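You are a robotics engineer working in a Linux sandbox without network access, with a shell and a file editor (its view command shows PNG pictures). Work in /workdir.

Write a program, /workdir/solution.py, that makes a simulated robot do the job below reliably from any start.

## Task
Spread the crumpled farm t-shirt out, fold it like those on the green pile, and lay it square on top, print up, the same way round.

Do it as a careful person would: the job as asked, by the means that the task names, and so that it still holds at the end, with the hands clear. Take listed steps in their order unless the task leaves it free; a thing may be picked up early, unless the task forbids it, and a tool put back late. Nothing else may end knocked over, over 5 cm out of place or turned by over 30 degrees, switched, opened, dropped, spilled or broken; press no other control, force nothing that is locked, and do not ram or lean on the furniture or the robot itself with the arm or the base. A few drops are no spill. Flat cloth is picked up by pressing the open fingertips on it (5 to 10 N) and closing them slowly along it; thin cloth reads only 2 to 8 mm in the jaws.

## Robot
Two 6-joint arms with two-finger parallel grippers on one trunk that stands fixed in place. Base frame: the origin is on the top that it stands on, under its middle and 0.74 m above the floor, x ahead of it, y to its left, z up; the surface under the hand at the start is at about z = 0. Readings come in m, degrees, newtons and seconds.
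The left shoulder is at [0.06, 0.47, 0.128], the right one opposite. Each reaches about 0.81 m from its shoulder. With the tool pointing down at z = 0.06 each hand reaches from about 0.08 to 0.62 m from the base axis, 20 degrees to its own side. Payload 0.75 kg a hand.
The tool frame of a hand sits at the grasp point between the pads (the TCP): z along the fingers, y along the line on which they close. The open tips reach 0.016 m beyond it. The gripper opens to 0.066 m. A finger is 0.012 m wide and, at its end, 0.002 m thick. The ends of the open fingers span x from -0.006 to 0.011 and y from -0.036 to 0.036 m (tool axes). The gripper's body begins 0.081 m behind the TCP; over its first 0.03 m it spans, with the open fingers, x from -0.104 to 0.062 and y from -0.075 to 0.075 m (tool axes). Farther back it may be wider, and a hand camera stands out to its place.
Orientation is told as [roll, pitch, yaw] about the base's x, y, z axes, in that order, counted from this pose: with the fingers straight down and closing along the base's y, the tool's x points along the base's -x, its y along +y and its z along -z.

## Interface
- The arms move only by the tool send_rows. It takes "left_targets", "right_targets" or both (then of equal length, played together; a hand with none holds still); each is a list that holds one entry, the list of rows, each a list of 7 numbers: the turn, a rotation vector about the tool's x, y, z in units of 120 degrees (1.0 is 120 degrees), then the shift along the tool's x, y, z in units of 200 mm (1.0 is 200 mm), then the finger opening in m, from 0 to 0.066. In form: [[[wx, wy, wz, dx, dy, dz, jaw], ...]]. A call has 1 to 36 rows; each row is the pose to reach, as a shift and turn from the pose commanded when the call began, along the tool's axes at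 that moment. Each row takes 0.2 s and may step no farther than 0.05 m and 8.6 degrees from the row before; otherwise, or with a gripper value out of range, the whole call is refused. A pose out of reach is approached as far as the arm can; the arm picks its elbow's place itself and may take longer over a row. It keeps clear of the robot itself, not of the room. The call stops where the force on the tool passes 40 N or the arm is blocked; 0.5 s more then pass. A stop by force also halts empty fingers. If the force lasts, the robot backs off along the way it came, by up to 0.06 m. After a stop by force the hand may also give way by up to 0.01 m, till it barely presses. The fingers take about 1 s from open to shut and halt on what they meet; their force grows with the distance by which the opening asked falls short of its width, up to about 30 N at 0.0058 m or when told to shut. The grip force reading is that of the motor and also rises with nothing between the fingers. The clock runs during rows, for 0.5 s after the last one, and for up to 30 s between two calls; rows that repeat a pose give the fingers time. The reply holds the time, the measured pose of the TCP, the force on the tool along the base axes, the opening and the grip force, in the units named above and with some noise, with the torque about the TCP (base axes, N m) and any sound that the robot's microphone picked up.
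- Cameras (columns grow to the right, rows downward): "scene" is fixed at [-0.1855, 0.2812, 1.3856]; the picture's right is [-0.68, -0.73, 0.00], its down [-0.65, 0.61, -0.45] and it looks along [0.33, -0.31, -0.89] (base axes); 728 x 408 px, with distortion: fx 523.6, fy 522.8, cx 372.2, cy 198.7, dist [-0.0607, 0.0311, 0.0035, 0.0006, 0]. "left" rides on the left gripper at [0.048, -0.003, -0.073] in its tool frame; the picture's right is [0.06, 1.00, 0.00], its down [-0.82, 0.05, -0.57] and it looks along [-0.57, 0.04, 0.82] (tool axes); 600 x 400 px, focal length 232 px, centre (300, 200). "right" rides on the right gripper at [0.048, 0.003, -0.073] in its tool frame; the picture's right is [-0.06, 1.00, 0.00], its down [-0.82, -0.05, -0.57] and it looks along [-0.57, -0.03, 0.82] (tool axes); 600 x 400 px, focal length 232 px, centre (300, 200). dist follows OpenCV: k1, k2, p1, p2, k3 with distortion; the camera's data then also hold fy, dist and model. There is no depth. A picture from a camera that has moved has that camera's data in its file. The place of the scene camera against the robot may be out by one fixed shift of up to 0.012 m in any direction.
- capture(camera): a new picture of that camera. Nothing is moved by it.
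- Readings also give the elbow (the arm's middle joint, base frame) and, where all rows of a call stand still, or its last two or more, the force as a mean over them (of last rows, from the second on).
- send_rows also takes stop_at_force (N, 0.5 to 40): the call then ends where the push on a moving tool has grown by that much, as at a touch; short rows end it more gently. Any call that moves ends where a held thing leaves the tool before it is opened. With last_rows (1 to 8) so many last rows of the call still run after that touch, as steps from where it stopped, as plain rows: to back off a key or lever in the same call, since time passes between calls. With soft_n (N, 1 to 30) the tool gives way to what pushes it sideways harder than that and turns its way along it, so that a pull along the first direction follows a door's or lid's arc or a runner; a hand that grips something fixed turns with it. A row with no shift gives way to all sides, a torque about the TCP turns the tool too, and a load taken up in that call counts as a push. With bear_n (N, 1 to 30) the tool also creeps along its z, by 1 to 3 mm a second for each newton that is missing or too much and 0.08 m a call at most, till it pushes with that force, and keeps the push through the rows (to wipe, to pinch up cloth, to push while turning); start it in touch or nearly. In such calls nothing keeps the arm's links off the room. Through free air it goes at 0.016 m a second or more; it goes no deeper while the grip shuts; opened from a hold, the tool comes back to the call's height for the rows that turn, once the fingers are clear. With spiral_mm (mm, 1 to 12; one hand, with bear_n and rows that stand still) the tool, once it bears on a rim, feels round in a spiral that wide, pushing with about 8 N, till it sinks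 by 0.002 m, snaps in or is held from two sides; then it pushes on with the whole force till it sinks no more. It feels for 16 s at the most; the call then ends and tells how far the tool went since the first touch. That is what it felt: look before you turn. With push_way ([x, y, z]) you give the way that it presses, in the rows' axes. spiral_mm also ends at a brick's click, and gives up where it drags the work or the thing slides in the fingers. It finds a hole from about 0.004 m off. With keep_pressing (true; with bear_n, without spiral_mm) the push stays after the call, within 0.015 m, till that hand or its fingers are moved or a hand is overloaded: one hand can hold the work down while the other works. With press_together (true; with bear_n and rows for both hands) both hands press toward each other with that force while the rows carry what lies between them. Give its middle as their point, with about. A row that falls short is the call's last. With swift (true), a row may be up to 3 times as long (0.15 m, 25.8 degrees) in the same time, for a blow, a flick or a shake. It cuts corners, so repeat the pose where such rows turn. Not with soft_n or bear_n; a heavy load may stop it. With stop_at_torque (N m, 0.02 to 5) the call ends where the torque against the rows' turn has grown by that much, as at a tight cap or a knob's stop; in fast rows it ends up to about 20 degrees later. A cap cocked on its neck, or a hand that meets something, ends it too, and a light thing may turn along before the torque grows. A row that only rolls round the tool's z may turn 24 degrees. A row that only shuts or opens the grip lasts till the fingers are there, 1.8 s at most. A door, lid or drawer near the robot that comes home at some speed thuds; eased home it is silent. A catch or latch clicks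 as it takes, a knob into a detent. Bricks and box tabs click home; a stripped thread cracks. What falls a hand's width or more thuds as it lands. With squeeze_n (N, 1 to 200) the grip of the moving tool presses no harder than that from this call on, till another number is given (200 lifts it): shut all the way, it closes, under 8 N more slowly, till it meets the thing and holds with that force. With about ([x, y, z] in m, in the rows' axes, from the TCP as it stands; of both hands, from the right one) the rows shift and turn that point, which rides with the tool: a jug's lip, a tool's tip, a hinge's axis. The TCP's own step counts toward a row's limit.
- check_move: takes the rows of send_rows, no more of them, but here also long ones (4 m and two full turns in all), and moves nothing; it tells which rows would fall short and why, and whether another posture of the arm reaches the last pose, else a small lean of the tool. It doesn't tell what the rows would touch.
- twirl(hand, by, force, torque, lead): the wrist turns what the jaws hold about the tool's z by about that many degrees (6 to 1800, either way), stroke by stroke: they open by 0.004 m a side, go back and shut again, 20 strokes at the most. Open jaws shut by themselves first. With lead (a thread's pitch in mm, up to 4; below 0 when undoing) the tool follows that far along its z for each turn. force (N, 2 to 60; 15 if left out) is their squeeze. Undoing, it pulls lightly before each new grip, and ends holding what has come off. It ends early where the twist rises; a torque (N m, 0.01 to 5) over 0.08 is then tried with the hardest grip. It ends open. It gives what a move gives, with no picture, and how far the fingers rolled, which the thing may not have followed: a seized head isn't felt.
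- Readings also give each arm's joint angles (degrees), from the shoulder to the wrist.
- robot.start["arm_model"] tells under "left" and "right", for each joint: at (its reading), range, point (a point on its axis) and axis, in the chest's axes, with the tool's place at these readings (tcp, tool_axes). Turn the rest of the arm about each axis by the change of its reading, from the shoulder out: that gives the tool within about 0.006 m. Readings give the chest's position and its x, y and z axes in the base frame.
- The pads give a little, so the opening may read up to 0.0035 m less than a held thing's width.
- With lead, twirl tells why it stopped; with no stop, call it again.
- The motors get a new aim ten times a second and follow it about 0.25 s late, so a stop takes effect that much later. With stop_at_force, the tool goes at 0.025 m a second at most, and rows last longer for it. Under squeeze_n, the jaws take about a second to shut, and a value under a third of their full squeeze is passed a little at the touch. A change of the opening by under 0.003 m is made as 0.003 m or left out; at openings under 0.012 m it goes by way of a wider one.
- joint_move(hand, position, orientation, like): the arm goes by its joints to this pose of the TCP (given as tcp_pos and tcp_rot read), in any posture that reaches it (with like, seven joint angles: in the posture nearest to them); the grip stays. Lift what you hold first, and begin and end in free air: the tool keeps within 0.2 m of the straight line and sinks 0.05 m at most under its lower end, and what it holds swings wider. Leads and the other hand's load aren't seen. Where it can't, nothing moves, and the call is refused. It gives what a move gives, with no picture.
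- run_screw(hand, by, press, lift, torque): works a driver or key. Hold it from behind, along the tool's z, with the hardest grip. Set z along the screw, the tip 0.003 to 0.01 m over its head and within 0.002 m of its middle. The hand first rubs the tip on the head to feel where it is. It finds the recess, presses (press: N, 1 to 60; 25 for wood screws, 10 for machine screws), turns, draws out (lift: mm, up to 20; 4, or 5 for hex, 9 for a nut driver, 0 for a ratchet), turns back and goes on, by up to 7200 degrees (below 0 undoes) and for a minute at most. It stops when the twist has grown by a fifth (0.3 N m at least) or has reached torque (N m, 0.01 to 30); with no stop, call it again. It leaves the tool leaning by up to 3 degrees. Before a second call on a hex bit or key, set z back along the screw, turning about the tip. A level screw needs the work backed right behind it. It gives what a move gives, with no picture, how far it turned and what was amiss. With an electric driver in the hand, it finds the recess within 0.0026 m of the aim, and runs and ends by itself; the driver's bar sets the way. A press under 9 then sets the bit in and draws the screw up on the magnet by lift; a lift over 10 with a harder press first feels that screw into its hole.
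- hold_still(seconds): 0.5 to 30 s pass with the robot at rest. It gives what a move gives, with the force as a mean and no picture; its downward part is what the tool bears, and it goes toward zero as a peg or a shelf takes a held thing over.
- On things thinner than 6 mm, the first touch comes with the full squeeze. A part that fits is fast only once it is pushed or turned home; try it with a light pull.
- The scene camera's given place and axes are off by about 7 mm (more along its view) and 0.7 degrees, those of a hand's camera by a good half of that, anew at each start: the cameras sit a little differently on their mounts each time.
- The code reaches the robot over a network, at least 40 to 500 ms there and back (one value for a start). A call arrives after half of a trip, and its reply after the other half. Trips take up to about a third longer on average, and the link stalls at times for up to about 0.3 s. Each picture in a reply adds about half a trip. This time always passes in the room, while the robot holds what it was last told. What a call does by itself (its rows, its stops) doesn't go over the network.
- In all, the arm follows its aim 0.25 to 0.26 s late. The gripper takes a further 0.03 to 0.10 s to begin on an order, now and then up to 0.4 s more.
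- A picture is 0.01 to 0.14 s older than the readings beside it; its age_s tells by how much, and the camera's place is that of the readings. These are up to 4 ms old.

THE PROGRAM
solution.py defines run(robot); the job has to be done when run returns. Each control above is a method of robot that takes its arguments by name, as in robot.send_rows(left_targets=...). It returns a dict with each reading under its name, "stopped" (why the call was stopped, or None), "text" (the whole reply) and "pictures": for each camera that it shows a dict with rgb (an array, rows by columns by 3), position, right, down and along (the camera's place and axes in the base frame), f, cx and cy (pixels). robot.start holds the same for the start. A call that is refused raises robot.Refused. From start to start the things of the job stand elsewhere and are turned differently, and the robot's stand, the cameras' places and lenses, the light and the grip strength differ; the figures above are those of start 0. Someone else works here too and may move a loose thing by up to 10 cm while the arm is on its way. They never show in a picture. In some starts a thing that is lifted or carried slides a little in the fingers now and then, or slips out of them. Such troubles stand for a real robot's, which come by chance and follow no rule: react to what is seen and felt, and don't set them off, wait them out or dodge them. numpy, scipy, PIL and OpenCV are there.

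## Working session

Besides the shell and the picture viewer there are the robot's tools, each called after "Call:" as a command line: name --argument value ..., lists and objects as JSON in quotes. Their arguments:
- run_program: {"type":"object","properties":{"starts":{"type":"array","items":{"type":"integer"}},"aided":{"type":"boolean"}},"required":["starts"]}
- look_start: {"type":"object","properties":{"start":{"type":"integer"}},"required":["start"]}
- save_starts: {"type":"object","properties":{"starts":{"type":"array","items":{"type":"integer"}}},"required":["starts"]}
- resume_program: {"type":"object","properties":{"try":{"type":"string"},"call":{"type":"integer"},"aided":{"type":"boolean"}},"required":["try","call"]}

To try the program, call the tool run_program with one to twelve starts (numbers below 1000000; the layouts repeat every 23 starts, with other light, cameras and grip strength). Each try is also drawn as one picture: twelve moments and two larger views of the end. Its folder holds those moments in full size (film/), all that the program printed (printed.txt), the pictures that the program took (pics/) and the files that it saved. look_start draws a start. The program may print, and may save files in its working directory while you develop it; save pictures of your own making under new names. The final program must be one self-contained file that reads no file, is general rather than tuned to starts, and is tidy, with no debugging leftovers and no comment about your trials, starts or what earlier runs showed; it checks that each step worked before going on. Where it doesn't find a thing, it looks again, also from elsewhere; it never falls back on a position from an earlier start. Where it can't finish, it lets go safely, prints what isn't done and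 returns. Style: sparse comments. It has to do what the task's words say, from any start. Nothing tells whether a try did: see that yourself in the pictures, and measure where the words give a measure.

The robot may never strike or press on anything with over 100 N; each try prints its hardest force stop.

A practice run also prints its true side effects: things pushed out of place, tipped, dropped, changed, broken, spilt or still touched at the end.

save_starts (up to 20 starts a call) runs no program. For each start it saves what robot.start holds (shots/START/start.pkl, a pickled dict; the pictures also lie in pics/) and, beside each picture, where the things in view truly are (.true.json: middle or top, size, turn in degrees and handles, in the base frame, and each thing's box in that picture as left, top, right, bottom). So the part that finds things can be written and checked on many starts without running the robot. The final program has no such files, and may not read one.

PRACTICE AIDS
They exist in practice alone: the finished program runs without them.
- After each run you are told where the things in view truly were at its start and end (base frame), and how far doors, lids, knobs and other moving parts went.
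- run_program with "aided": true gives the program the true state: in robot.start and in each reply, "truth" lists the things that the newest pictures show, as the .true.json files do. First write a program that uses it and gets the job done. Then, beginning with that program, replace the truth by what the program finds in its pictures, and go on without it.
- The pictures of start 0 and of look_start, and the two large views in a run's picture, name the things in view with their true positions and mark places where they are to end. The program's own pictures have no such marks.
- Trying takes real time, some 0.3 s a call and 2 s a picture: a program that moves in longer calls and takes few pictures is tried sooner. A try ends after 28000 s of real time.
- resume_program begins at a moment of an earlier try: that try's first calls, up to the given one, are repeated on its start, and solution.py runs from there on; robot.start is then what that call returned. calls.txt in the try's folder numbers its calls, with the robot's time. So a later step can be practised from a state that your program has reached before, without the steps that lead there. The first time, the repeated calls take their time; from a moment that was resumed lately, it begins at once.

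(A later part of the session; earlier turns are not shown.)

View /tmp/a.jpg

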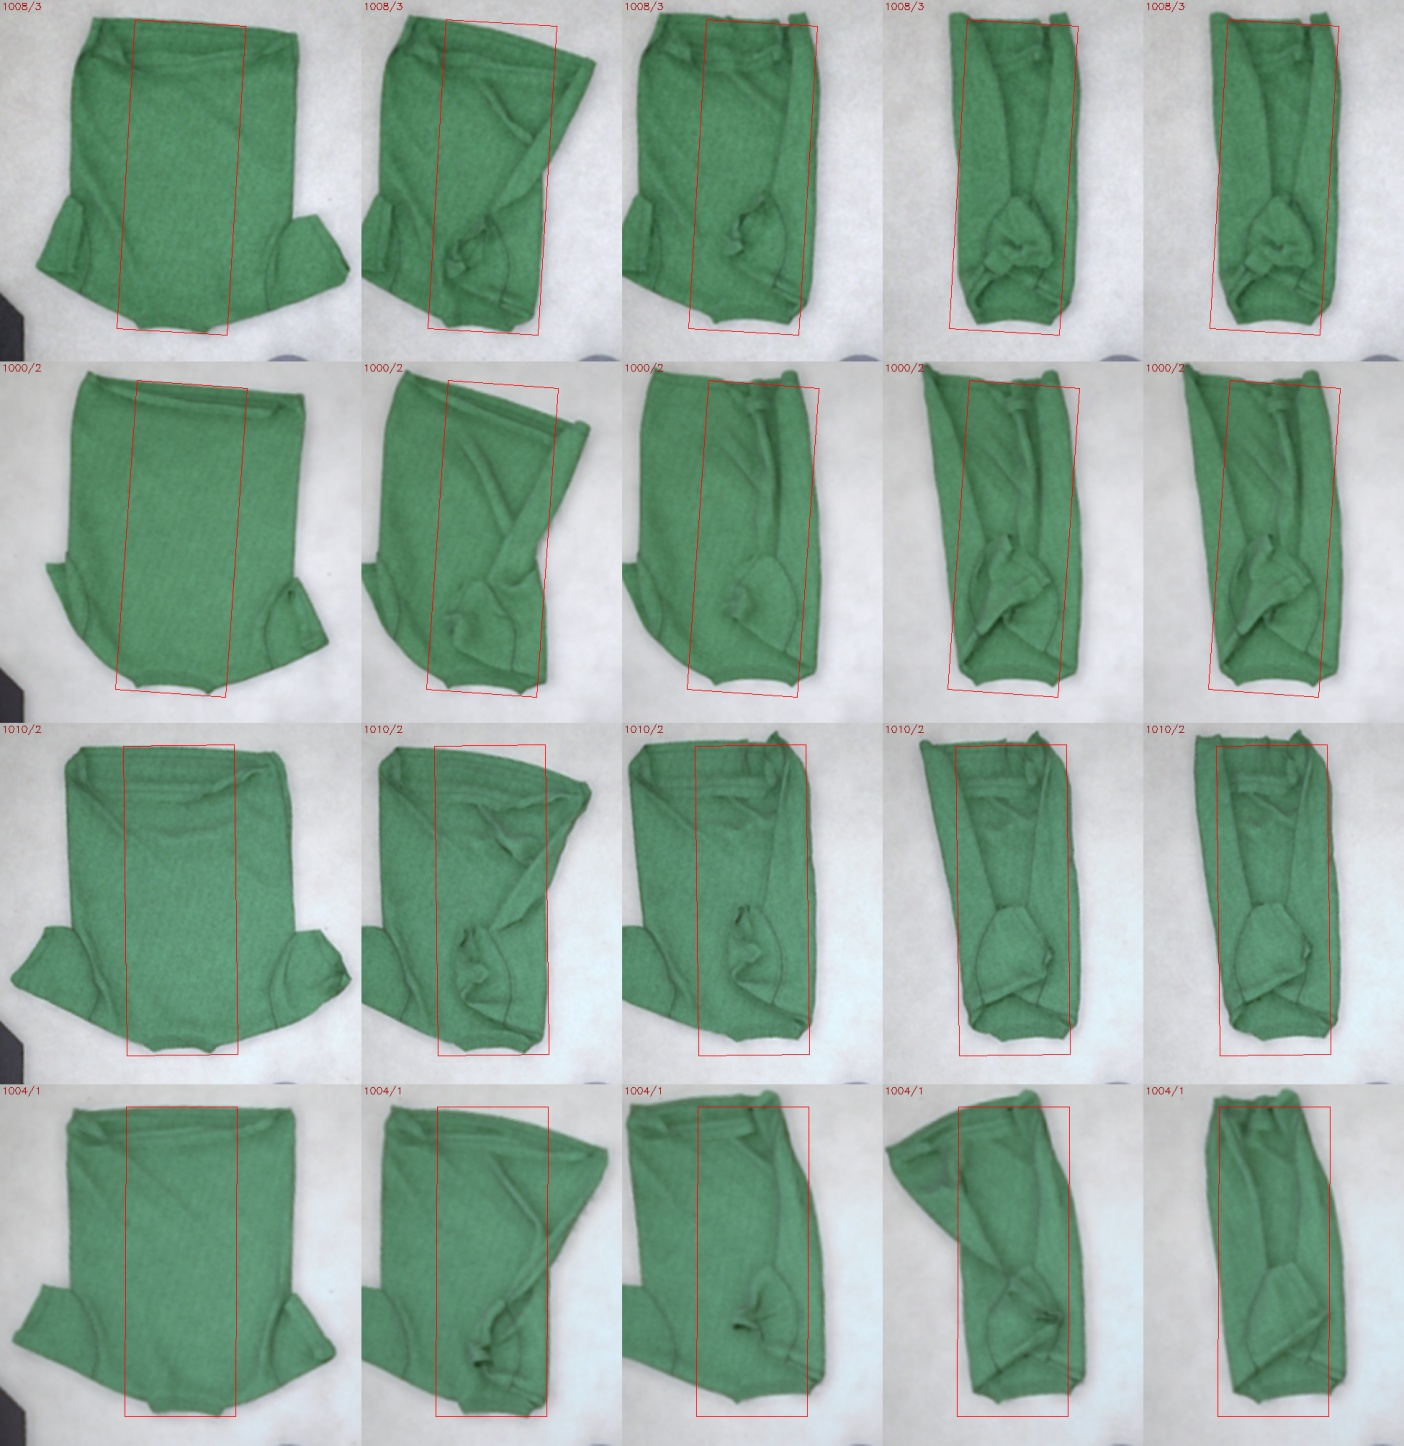

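```bash
cd /workdir; wc -l dev/*.py solution.py; cat dev/f_job.py
```

```text
   239 dev/a_arms.py
   280 dev/a_base.py
   135 dev/b_hands.py
   124 dev/b_view.py
   236 dev/c_hands.py
   185 dev/c_hands_e13.py
   167 dev/c_hands_e7.py
    75 dev/d_print.py
   168 dev/d_shape.py
    65 dev/dbg.py
    21 dev/dry.py
   418 dev/e10.py
   416 dev/e11.py
   483 dev/e12.py
   441 dev/e13.py
    47 dev/e2.py
    64 dev/e3.py
    87 dev/e4.py
    88 dev/e5.py
   158 dev/e6.py
   269 dev/e7.py
   334 dev/e8.py
   410 dev/e9.py
     6 dev/ed.py
   464 dev/f_job.py
    39 dev/fake.py
    87 dev/lib0.py
  1077 dev/solution_015.py
  1159 dev/solution_019.py
  1327 dev/solution_020.py
  1348 dev/solution_021.py
  1400 dev/solution_022.py
  1373 dev/solution_023.py
  1273 dev/solution_024_final.py
     7 dev/var.py
    45 dev/x1.py
  1273 solution.py
 15788 total


WORK_Y = 0.135
STRIP_HALF = 0.077
FOLD_TRAVEL = 0.485
CARRY_GRIP = 0.052
FLAT_SLEEVE = 0.222
ATTEMPTS, LAST_START = 7, 1900


def pair(x, apart, y=WORK_Y):
    return {h: np.array([x, y + side * apart / 2]) for h, side in SIDE_OF.items()}


def stretch_and_lay(worker, left, right, apart, widest, sleeves=False):
    """Lifts the shirt by two corners, pulls it taut between them and lays it down."""
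    arms = worker.arms
    worker.pinch(worker.tip_grip("right", right))
    worker.pinch(worker.tip_grip("left", left))
    yaw = {"left": np.clip(arms.aim["left"][YAW], -110, 20), "right": np.clip(arms.aim["right"][YAW], 40, 130)}
    y = 0.115 if sleeves else WORK_Y
    arms.go({h: worker.drawn_back(h, 0.12) for h in HANDS}, worker.both(pair(0.25, apart, y), 0.4, lean=20, yaw=yaw))
    while apart < widest:
        arms.go(worker.both(pair(0.25, apart + 0.02, y), 0.4))
        if (arms.now["right_force"][1] - arms.now["left_force"][1]) / 2 > 5.2:
            break
        apart += 0.02
    worker.check()
    rest = {"left": pose(), "rows": 4}
    if sleeves:
        arms.go(worker.both(pair(0.12, apart, y), 0.41), rest, step=0.033)
        arms.go(*worker.lay(pair(0.12, apart, y), pair(worker.wall - 0.115, apart), 0.38), step=0.1, swift=True)
    else:
        arms.go(worker.both(pair(0.16, apart), 0.39), rest, *worker.lay(pair(0.16, apart), pair(0.46, apart), 0.28),
                step=0.033)
    worker.let_go()
    worker.park()


def lay_by_hem(worker, left, right, ahead=1):
    """Hangs the shirt, which lies `ahead` of its hem or not, from the hem's corners and lays it out collar first."""
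    arms, across = worker.arms, unit(left - right)
    back = ahead * left_of(across)
    for h, corner in (("right", right), ("left", left)):
        worker.pinch(worker.edge_grip(h, corner - 0.016 * back, -SIDE_OF[h] * across, heading(back), 0.019, 0.038))
    apart, rolled = 0.306, {"left": -90, "right": 90}
    near, far = pair(0.065, apart), pair(min(worker.wall, 0.6) - 0.112, apart)
    arms.go({h: pose(arms.aim[h][:2] - [0.06 * (ahead < 0), 0], 0.12) for h in HANDS},
            worker.both(pair(0.25, apart - 0.02), 0.475, lean=20, side=0, yaw=rolled))
    arms.go(worker.both(near, 0.475), {"left": pose(), "rows": 4}, step=0.033)
    worker.check()
    arms.go(*worker.lay(near, far, 0.41, yaw={h: ([0.87, 1], [rolled[h], 0.1 * rolled[h]]) for h in HANDS}),
            step=0.11, swift=True)
    worker.let_go(HANDS, 0.03, {h: [0, 0.02 * side] for h, side in SIDE_OF.items()})
    worker.park()


def draw_out(worker, grip, height=0.0):
    """Hangs the shirt from one hand, lays it in a line and opens it by the two ends of that line."""
    h, start, end = "left", np.array([0.35, 0.52]), np.array([0.35, -0.02])
    worker.pinch(grip, height)
    lift = [worker.drawn_back(h, 0.15), worker.at(h, (0.33, 0.33), 0.45, lean=30, yaw=-40)]
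    if length(grip.xy - worker.pile.frame.origin) < 0.25:
        # Straight up, so that the cloth peels off the pile and does not drag it.
        lift = [worker.at(h, grip.xy + [0, 0.035], 0.3, lean=50), worker.at(h, (0.28, 0.02), 0.47, lean=55),
                worker.at(h, (0.33, 0.33), 0.52, lean=45, yaw=-40)]
    worker.arms.go(*[{h: p} for p in lift], {h: worker.at(h, start, 0.58, lean=60)}, {h: pose(), "rows": 5},
                   *worker.lay({h: start}, {h: end}, 0.48, lean={h: ([0, 1], [50, 0])}), step=0.042)
    worker.let_go([h])
    worker.park()
    ends = sorted(tips(worker.shirt()), key=lambda tip: length(tip[0] - end))
    if len(ends) < 2:
        raise Trouble("no corners show")
    mark(worker, "line", [ends[-1], ends[0]])  # DBG
    stretch_and_lay(worker, ends[-1], ends[0], min(length(ends[-1][0] - ends[0][0]) - 0.01, 0.48), 0.53)


def fetch(worker, grip):
    """Brings the shirt to where the left hand reaches it."""
    worker.pinch(grip)
    worker.arms.go({"right": worker.drawn_back("right", 0.42)}, {"right": worker.at("right", (0.36, -0.05), 0.42)},
                   {"right": worker.at("right", (0.36, 0.1), 0.04)})
    worker.let_go(["right"])
    worker.park()


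def take_off_pile(worker):
    pile = worker.pile
    for place in ([0.06, 0.055], pile.print.place, [-0.06, 0.05]):
        view = worker.look(0.05)
        if pile.track(view.pic) or pieces(view.cloth & ~pile.mask(), 0.015):
            return
        spot = pile.frame.table(place), -pile.frame.across
        worker.attempt(draw_out, worker.tip_grip("left", spot, inset=0, slack=16), 0.05)


def steps_from_flat(mask, frame, fit, print_up, times):
    """What would better a shirt that lies open, and corners to hang it from; None where it is ready to fold."""
    uv = frame.own(outline(mask))
    middle = uv[abs(uv[:, 1]) < 0.1, 0]
    body = np.percentile(middle, 90) - np.percentile(middle, 30)
    ends = [outermost(frame, mask, side, 0.27, 0.39) for side in (-1, 1)]
    sleeves = [(frame.table(end), -side * frame.across) for end, side in zip(ends, (-1, 1))]
    log("   FLAT", body.round(3), np.round(ends, 3).tolist())  # DBG
    steps = [(stretch_and_lay, *sleeves, min(0.43, length(ends[0] - ends[1]) + 0.01), 0.465, True)]
    if print_up:
        return [], sleeves
    if fit > 0.88 - 0.02 * times and body > 0.403 - 0.008 * times:
        return None
    hem = [frame.table(outermost(frame, mask, side, -0.03, 0.08, -0.6)) for side in (-1, 1)]
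    if times % 2 == 0 and fit > 0.85 and length(hem[0] - hem[1]) > 0.29:
        steps.insert(0, (lay_by_hem, *hem, -1))
    return steps, sleeves


def steps_from_folded(mask, corners, clear, print_up):
    """What would open a shirt that lies folded over once, and corners to hang it from."""
    ring, found = outline(mask), tips(mask, 140) or tips(mask, 175)
    near = [min(found, key=lambda tip: length(tip[0] - corner)) for corner in corners]
    for i in HEM:
        if length(near[i][0] - corners[i]) > 0.025:
            near[i] = ring[length(ring - corners[i]).argmin()], unit(GRID[mask].mean(0) - corners[i])
    error = np.array([length(tip[0] - corner) for tip, corner in zip(near, corners)])
    edge = np.linspace(near[0][0], near[1][0], 9)
    straight = cKDTree(ring).query(edge)[0].max() < 0.025 and 0.25 < length(edge[0] - edge[-1]) < 0.35
    log("err", np.round(error, 3), straight)  # DBG
    hem, sleeves = (sorted([near[i] for i in two], key=lambda tip: -tip[0][1]) for two in (HEM, SLEEVES))
    steps, holds = [], [near[i] for i in SLEEVES + HEM if clear[i] and error[i] < 0.03]
    if clear[HEM].all() and error[HEM].max() < 0.05 and straight:
        steps.append((lay_by_hem, hem[0][0], hem[1][0]))
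    if clear[SLEEVES].all() and error[SLEEVES].max() < 0.07:
        if print_up and not steps:
            # It would end print up; hanging it from the left sleeve turns it over.
            return [], sleeves[:1] + holds
        steps.append((stretch_and_lay, *sleeves, 0.43, 0.465, True))
    return steps, holds


def spread(worker, shapes):
    """Gets the shirt flat, print down and collar toward the robot, and returns its frame."""
    before, stuck, times_flat = np.zeros(MAP_SHAPE, bool), 0, 0
    for _ in range(12):
        mask = worker.shirt()
        stuck = stuck + 1 if overlap(mask, before) > 0.9 else 0
        before = mask
        print_up = (worker.view.orange & mask).sum() > 30
        frame, fit = fit_flat(mask)
        likeness, corners, clear = shapes.fit(mask)
        log("state", round(fit, 2), round(frame.angle), round(likeness, 2), clear, (worker.view.orange & mask).sum(), stuck)  # DBG
        if worker.arms.now["clock"] > V["abort"]: raise SystemError  # DBG
        plan = [], []
        if fit > 0.77 and abs(wrap(frame.angle - 180)) < 20:
            mark(worker, "flat", [], [frame.table(np.vstack([SHIRT, SHIRT[:1]]))])  # DBG
            plan = steps_from_flat(mask, frame, fit, print_up, times_flat)
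            if plan is None:
                return frame
            times_flat += not print_up
        elif likeness > 0.82:
            plan = steps_from_folded(mask, corners, clear, print_up)
        if fit <= 0.77: mark(worker, "laid" if likeness > 0.82 else "heap", plan[1][:1] or lobes(mask)[:1])  # DBG
        steps, holds = plan
        holds = holds + lobes(mask) + tips(mask, 160)
        for step, hand in ((draw_out, "left"), (fetch, "right")):
            if len(steps) <= stuck:
                steps += [(step, grip) for grip in (worker.tip_grip(hand, tip) for tip in holds) if grip.room > 0]
        if not steps:
            raise Trouble("the shirt lies out of reach")
        worker.attempt(*steps[stuck % len(steps)])
    raise Trouble("the shirt is not spread out")


def turn_over(worker, grip, end):
    """Carries a flap in an arc to `end`, and keeps hold of it."""
    h = grip.hand
    worker.pinch(grip)
    way, reach = unit(end - grip.xy), length(end - grip.xy)
    first = grip.pose[LEAN:JAW] @ [outward(h, grip.pose), left_of(outward(h, grip.pose))]
    legs = []
    for angle in np.radians(np.arange(30, 181, 30)):
        t = (1 - np.cos(angle)) / 2
        legs.append({h: worker.at(h, grip.xy + t * reach * way, 0.02 + 0.014 * t + 0.38 * reach * np.sin(angle),
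                                  toward=(1 - t) * first - t * 40 * way)})
    worker.arms.go(*legs, step=0.03)
    worker.check([h])


def leave_flap(worker, inward):
    worker.let_go(["left"], 0.026, {"left": 0.016 * inward})
    worker.park(["left"])


def fold_sleeve(worker, frame, side, mask):
    inward, before = -side * frame.across, outline(mask)
    turned_up = side * outermost(frame, mask, side, 0.27, 0.37)[1] < FLAT_SLEEVE
    u, v = outermost(frame, worker.clear_of_foot(mask), side, 0.27, 0.335) * [1, side]
    half = STRIP_HALF + 0.002 * side - 0.005 * turned_up
    log("   sleeve", side, round(u, 3), round(v, 3))  # DBG
    if v < half + 0.02:
        return
    other = edge_at(frame, before, -side, 0.25, 0.38)
    if side < 0 and other > 0:
        half += np.clip(0.6 * (STRIP_HALF + 0.009 - other), -0.007, 0.003)
    # The fold's loop takes up cloth; a sleeve with its cuff turned up is stiffer and pulls the fold farther in.
    end = 2 * half - v + 0.048 + 0.01 * side + 0.014 * (side > 0 and turned_up)
    grip = worker.tip_grip("left", (frame.table([u, side * v]), inward), inset=0.009, opening=0.034, slack=16)
    turn_over(worker, grip, frame.table([u + 0.012, side * np.fmax(end, 0.03 - other)]))
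    points = worker.free_edges(0.007)
    too_wide = edge_at(follow(frame, before, points, side), points, side, 0.27, 0.39) - half
    log("   too wide", round(too_wide, 3)); mark(worker, "held")  # DBG
    if too_wide > 0.006:
        p, by = worker.arms.aim["left"], min(1.8 * too_wide, 0.05) * inward
        legs = [{"left": pose(p[:2] + t * by, z)} for t, z in ((0.3, 0.06), (1, 0.055), (1, p[2]))]
        worker.arms.go(*legs, step=0.02)
    leave_flap(worker, inward)


def fold_hem(worker, frame, side, mask):
    inward, corner = -side * frame.across, outermost(frame, mask, side, -0.03, 0.08, -0.6)
    log("   hem", side, corner.round(3))  # DBG
    if abs(corner[1]) < STRIP_HALF + 0.009:
        return
    grip = worker.edge_grip("left", frame.table(corner) + 0.012 * inward, frame.along, frame.angle - 270, slack=24)
    turn_over(worker, grip, frame.table([0.01 - 0.012 * side, side * (STRIP_HALF - 0.048 + 0.007 * side)]))
    leave_flap(worker, inward)


def tuck_in(worker, frame, side, uv, edge):
    """Folds what sticks out at `uv` in over the strip's edge."""
    inward = -side * frame.across
    grip = worker.tip_grip("left", (frame.table(uv), inward), inset=0.009, opening=0.034, slack=16)
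    turn_over(worker, grip, frame.table([uv[0], side * min(2 * edge - abs(uv[1]) + 0.009, edge - 0.028)]))
    leave_flap(worker, inward)


def fold_sides(worker, frame):
    """Folds both sides in, which leaves a strip."""
    mask = worker.shirt(0.007)
    for side in (1, -1):
        for step in (fold_sleeve, fold_hem, tuck_in):
            widest = outermost(frame, worker.clear_of_foot(mask), side, -0.03, 0.42)
            if step is not tuck_in:
                worker.attempt(step, frame, side, mask)
            elif abs(widest[1]) > STRIP_HALF + 0.032:
                log("   rest", side, widest.round(3))  # DBG
                worker.attempt(step, frame, side, widest, STRIP_HALF)
            else:
                continue
            before, mask = outline(mask), worker.shirt(0.007)
            frame = follow(frame, before, outline(mask), side)
            profile(step.__name__, frame, outline(mask), side); mark(worker, "fold", [], guide(frame))  # DBG
    for side in (1, -1):
        strip, half = fit_box(mask)
        widest = outermost(strip, mask, side, -half[0] - 0.02, half[0] + 0.02)
        if abs(widest[1]) > max(half[1] + 0.017, STRIP_HALF + 0.02):
            log("   rest2", side, widest.round(3), half.round(3))  # DBG
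            worker.attempt(tuck_in, strip, side, widest, half[1])
            mask = worker.shirt(0.007)
    strip, half = fit_box(mask)
    log("STRIP", strip.origin.round(3), round(strip.angle, 1), (2 * half).round(3)); mark(worker, "strip", [], [boxline(strip, half)])  # DBG
    if not (0.19 < half[0] < 0.235 and 0.062 < half[1] < 0.1 and abs(strip.angle) < 20):
        raise Trouble("the sides are not folded in")
    return strip, mask


def fold_in_half(worker, strip, mask):
    """Swings the collar end over onto the hem end, briskly, so that the sleeves stay in."""
    arms = worker.arms
    neck, hem = end_at(strip, mask, -1), end_at(strip, mask, 1)
    edges = side_edges(strip, mask, neck + 0.042)
    arms.go({"left": worker.at("left", edges["left"] + [0.08, 0.14], 0.15, yaw=-100, lean=0),
             "right": worker.at("right", edges["right"] + [0.05, -0.02], 0.13, yaw=100, lean=10)})
    held = {}
    for h in ("right", "left"):
        inward = -SIDE_OF[h] * strip.across
        held[h] = worker.pinch(worker.edge_grip(h, edges[h], inward, strip.angle + 180, bite=0.018, dip=4), 0.006)
        worker.shift[h] = arms.measured(h)[:2] - held[h]
        if h == "right":
            pitch = np.degrees(np.arcsin(arms.fingers(h)[:2] @ strip.along))
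            arms.go({h: worker.at(h, arms.aim[h][:2] - worker.shift[h] - 0.005 * inward, arms.aim[h][2] + 0.005,
                                  26 * inward + 0.85 * pitch * strip.along)})
    start = strip.own((held["left"] + held["right"]) / 2)
    hem_middle = strip.own(sum(side_edges(strip, mask, hem - 0.06).values()) / 2)
    end = np.array([2 * neck + FOLD_TRAVEL - start[0], hem_middle[1]])
    back = np.clip(strip.table([neck + FOLD_TRAVEL, 0])[0] - (worker.wall - 0.052), 0, 0.06)
    apart = length(held["left"] - held["right"]) + 0.026
    yaws = {h: arms.aim[h][YAW] for h in HANDS}

    def leg(t, z, rolled):
        poses = {}
        for h, side in SIDE_OF.items():
            poses[h] = worker.at(h, strip.table(start + t * (end - start) + [-back, side * apart / 2]), z,
                                 toward=-side * 32 * strip.across + 18 * t * strip.along,
                                 yaw=yaws[h] + rolled * (strip.angle - yaws[h]))
            poses[h][2] += (0.012 if z < 0.05 else 0.03) * length(poses[h][:2] - SHOULDER[h][:2])
        return poses
    arms.go(leg(0, 0.028, 0), step=0.03)
    worker.check()
    arc = (0.12, 0.09), (0.35, 0.135), (0.64, 0.128), (0.86, 0.09), (0.95, 0.055)
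    arms.go(*[leg(t, z, 0.09 + 0.1 * i) for i, (t, z) in enumerate(arc)], step=0.138, swift=True)
    arms.go(leg(0.97, 0.048, 1))
    arms.go({h: p + np.r_[arms.lag(h).clip(-0.012, 0.012) * [1, 1, 0.5], 0, 0, 0, 0]
             for h, p in leg(1, 0.036, 1).items()}, step=0.02)
    worker.check()
    worker.let_go(HANDS, 0.03, {h: 0.022 * side * strip.across for h, side in SIDE_OF.items()})
    worker.park()


def failing(leeway, *checks):
    """The faults among (fault, measure, what is aimed at, what can still pass)."""
    return [fault for fault, measure, aim, limit in checks if measure > aim + leeway * (limit - aim)]


def sticking_out(mask, box, half):
    """How far the outline passes its rectangle, the collar's points apart."""
    uv = box.own(outline(mask))
    return (np.r_[abs(uv[:, 1]).max(), -uv[:, 0].min(), uv[:, 0].max() - 0.005] - half[[1, 0, 0]]).max()


class Packet:
    """The folded shirt on the table, measured against the pile."""

    def __init__(self, worker, leeway):
        pile = worker.pile
        self.mask = worker.shirt(0.012)
        self.frame, self.half = fit_box(self.mask)
        top = View(worker.view.pic, 0.035)
        printed, likeness = pile.print.find(top, self.frame)
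        self.print = Print(top, self.frame)
        _, aside, turned = self.frame.offset(printed)
        beyond = sticking_out(self.mask, self.frame, self.half)
        log("PACKET", self.frame.origin.round(3), round(self.frame.angle, 1), (2 * self.half).round(3), "beyond", beyond.round(3), "print", self.frame.offset(printed).round(3), round(likeness, 2), "fill", round(self.mask.sum() * CELL ** 2 / (4 * self.half.prod()), 2)); mark(worker, "packet", [], [boxline(self.frame, self.half)])  # DBG
        if likeness < 0.6 or abs(self.half - pile.half).max() > 0.025:
            raise Trouble("the shirt is not folded print up")
        self.faults = failing(
            leeway,
            ("it is not of the pile's size", abs(2 * (self.half - pile.half) - [0.005, 0.001]).max(), 0.017, 0.021),
            ("something sticks out of it", beyond, 0.014, 0.016),
            ("it is not a rectangle", 1 - self.mask.sum() * CELL ** 2 / (4 * self.half.prod()), 0.055, 0.07),
            ("it is folded askew", abs(turned + 4), 10, 14),
            ("its collar is not in the middle", abs(aside), 0.019, 0.023),
            ("it is not smooth", 1 - likeness, 0.18, 0.23))


def carry_to_pile(worker, packet):
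    """Takes the packet by both sides near its fold, lines it up with the pile and draws it on, steered by its print."""
    arms, pile, box = worker.arms, worker.pile, packet.frame
    edges = side_edges(box, packet.mask, CARRY_GRIP - packet.half[0])
    yaws, held = {"left": 0, "right": 180}, {}
    for h in ("right", "left"):
        grip = worker.edge_grip(h, edges[h], -SIDE_OF[h] * box.across, box.angle + yaws[h], bite=0.031, opening=0.049,
                                dip=16, scoop=14)
        held[h] = worker.pinch(grip, 0.016, least=0.0038)
    apart = length(held["left"] - held["right"]) + 0.014
    first = {h: np.degrees(np.arcsin(arms.fingers(h)[:2] @ box.along)) for h in HANDS}
    # How the fingers lean, along and across the packet: as taken, behind the pile, lifted and on the pile.
    leans = {"left": [(first["left"], -26), (5, -42), (3, -45), (-8, -40)],
             "right": [(first["right"], 24), (-5, 20), (-14, 14), (-26, 5)]}
    taken = box.own((held["left"] + held["right"]) / 2)
    correction = np.zeros(3)
    log("   HELD", round(apart, 3), {h: round(first[h]) for h in HANDS}, [round(arms.width(h), 4) for h in HANDS])  # DBG

    def leg(frame, z, stage):
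        poses = {}
        for h, sag in (("left", 0.019), ("right", 0.006)):
            lean = leans[h][stage]
            rolled = 0.012 * np.radians(lean[0] - first[h])
            place = frame.moved(*taken).moved(*correction).table([-rolled, SIDE_OF[h] * apart / 2])
            poses[h] = worker.at(h, place, z + sag * (z > 0.05), toward=frame.table(lean) - frame.origin,
                                 yaw=frame.angle + yaws[h])
        return poses

    def steer(frame):
        worker.check()
        seen, likeness = packet.print.find(worker.look(0.077), frame, 0.03, 12)
        error = frame.moved(*packet.print.place).offset(seen.moved(*packet.print.place))
        log("   SEEN", error.round(3), round(likeness, 2), "corr", correction.round(3)); mark(worker, V["names"].pop(0), [], [boxline(pile.frame, pile.half), boxline(frame, packet.half)])  # DBG
        if likeness > 0.55:
            most = np.array([0.025, 0.02, 8])
            correction[:] = (correction - error * [1, 1, 0.4 * (likeness > 0.66)]).clip(-most, most)

    V["names"] = ["short", "near", "there"]  # DBG
    pile.track(worker.look().pic)
    goal = pile.frame.moved(0.001, 0.003, 1)
    arms.go(leg(box, 0.04, 0), leg(goal.moved(0.26, 0.04), 0.048, 1), step=0.025)
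    worker.check()
    # Lengthwise, so that the folds stay shut, and so high that the trailing cloth does not pull the pile along.
    correction[1] = 0.005
    arms.go(leg(goal.moved(0.225), 0.128, 2), leg(goal.moved(0.065), 0.128, 3),
            {**leg(goal.moved(0.026), 0.08, 3), "rows": 2}, step=0.135, swift=True)
    steer(goal.moved(0.026))
    arms.go(leg(goal.moved(0.02), 0.092, 3), leg(goal.moved(0.008), 0.082, 3), step=0.015)
    steer(goal.moved(0.008))
    arms.go(leg(goal, 0.07, 3), step=0.015)
    worker.check()
    worker.attempt(leave_on_pile, goal)


def leave_on_pile(worker, frame):
    arms = worker.arms
    room = length(arms.aim["right"][:2] - SHOULDER["right"][:2]) - 0.138
    # The outstretched left arm sags as it draws back.
    worker.let_go(HANDS, 0.036, {"left": 0.024 * frame.across + 0.004 * frame.along,
                                 "right": -np.clip(room, 0.005, 0.02) * frame.across}, {"left": 0.018})
    away = {"left": [0.06, 0.06], "right": [0.1, 0]}
    arms.go({h: pose(arms.aim[h][:2] + away[h], 0.17) for h in HANDS}, anyway=True)
    worker.park()


def faults_on_pile(worker, leeway):
    pile, view = worker.pile, worker.look(0.058)
    printed, likeness = pile.print.find(View(view.pic, 0.07), pile.frame, 0.04, 16)
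    ahead, aside, turned = pile.frame.offset(printed)
    mask = np.any(pieces(view.cloth), axis=0)
    box, half = fit_box(mask)
    uv = pile.frame.own(GRID[mask])
    edges = np.r_[uv.max(0), -uv.min(0)] - np.tile(pile.half, 2)
    mark(worker, "done", [], [boxline(pile.frame, pile.half), boxline(box, half)])  # DBG
    log("DONE", round(float(likeness), 2), pile.frame.offset(printed).round(3), "box", pile.frame.offset(box).round(3), (2 * half).round(3), "out", sticking_out(mask, box, half).round(3), "far left near right", edges.round(3))  # DBG
    return failing(
        leeway,
        ("it does not lie on the pile", pile.track(view.pic), 0, 0),
        ("its edges are not over the pile's", (edges - [0.007, 0, 0, 0]).max(), 0.021, 0.025),
        ("it is not in the middle of the pile", max(abs(ahead - 0.003), abs(aside + 0.003)), 0.016, 0.022),
        ("it is not square on the pile", max(abs(turned + 4), 2 * abs(box.angle - pile.frame.angle)), 8.5, 12),
        ("it is wider than the pile", 2 * (half[1] - pile.half[1]), 0.025, 0.032),
        ("something sticks out of it", sticking_out(mask, box, half), 0.0125, 0.0145),
        ("it is not smooth on the pile", 1 - likeness, 0.11, 0.13))


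def fold_and_stack(worker, shapes, leeway, last):
    """One go at the whole job; returns what is wrong with the outcome."""
    take_off_pile(worker)
    fold_in_half(worker, *fold_sides(worker, spread(worker, shapes)))
    packet = Packet(worker, leeway)
    log("FAULTS", packet.faults)  # DBG
    if V["force"]: packet.faults = []  # DBG
    if packet.faults and not last:
        return packet.faults
    carry_to_pile(worker, packet)
    return packet.faults + faults_on_pile(worker, leeway)


def run(robot):
    robot = Spy(robot); setup(robot)  # DBG
    worker, shapes, faults = Worker(robot), FoldedShapes(), []
    for attempt in range(1, ATTEMPTS + 1):
        last = attempt == ATTEMPTS or worker.arms.now["clock"] > LAST_START
        worker.arms.rebase()
        try:
            if worker.pile is None:
                worker.park()
                worker.look()
                worker.pile = worker.search(Pile)
            faults = fold_and_stack(worker, shapes, min(1, (attempt - 1) / 3), last)
        except SystemError: return  # DBG
        except (Trouble, ValueError, IndexError, cv2.error) as trouble:
            log("TROUBLE", traceback.format_exc()[-700:])  # DBG
            faults = [str(trouble)]
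            worker.give_up()
        log("ATTEMPT", attempt, worker.arms.now["clock"], faults)  # DBG
        if not faults or last:
            break
        print("Starting over: " + "; ".join(faults))
    print("Not done: " + "; ".join(faults) if faults else "The shirt lies folded on the pile.")
```

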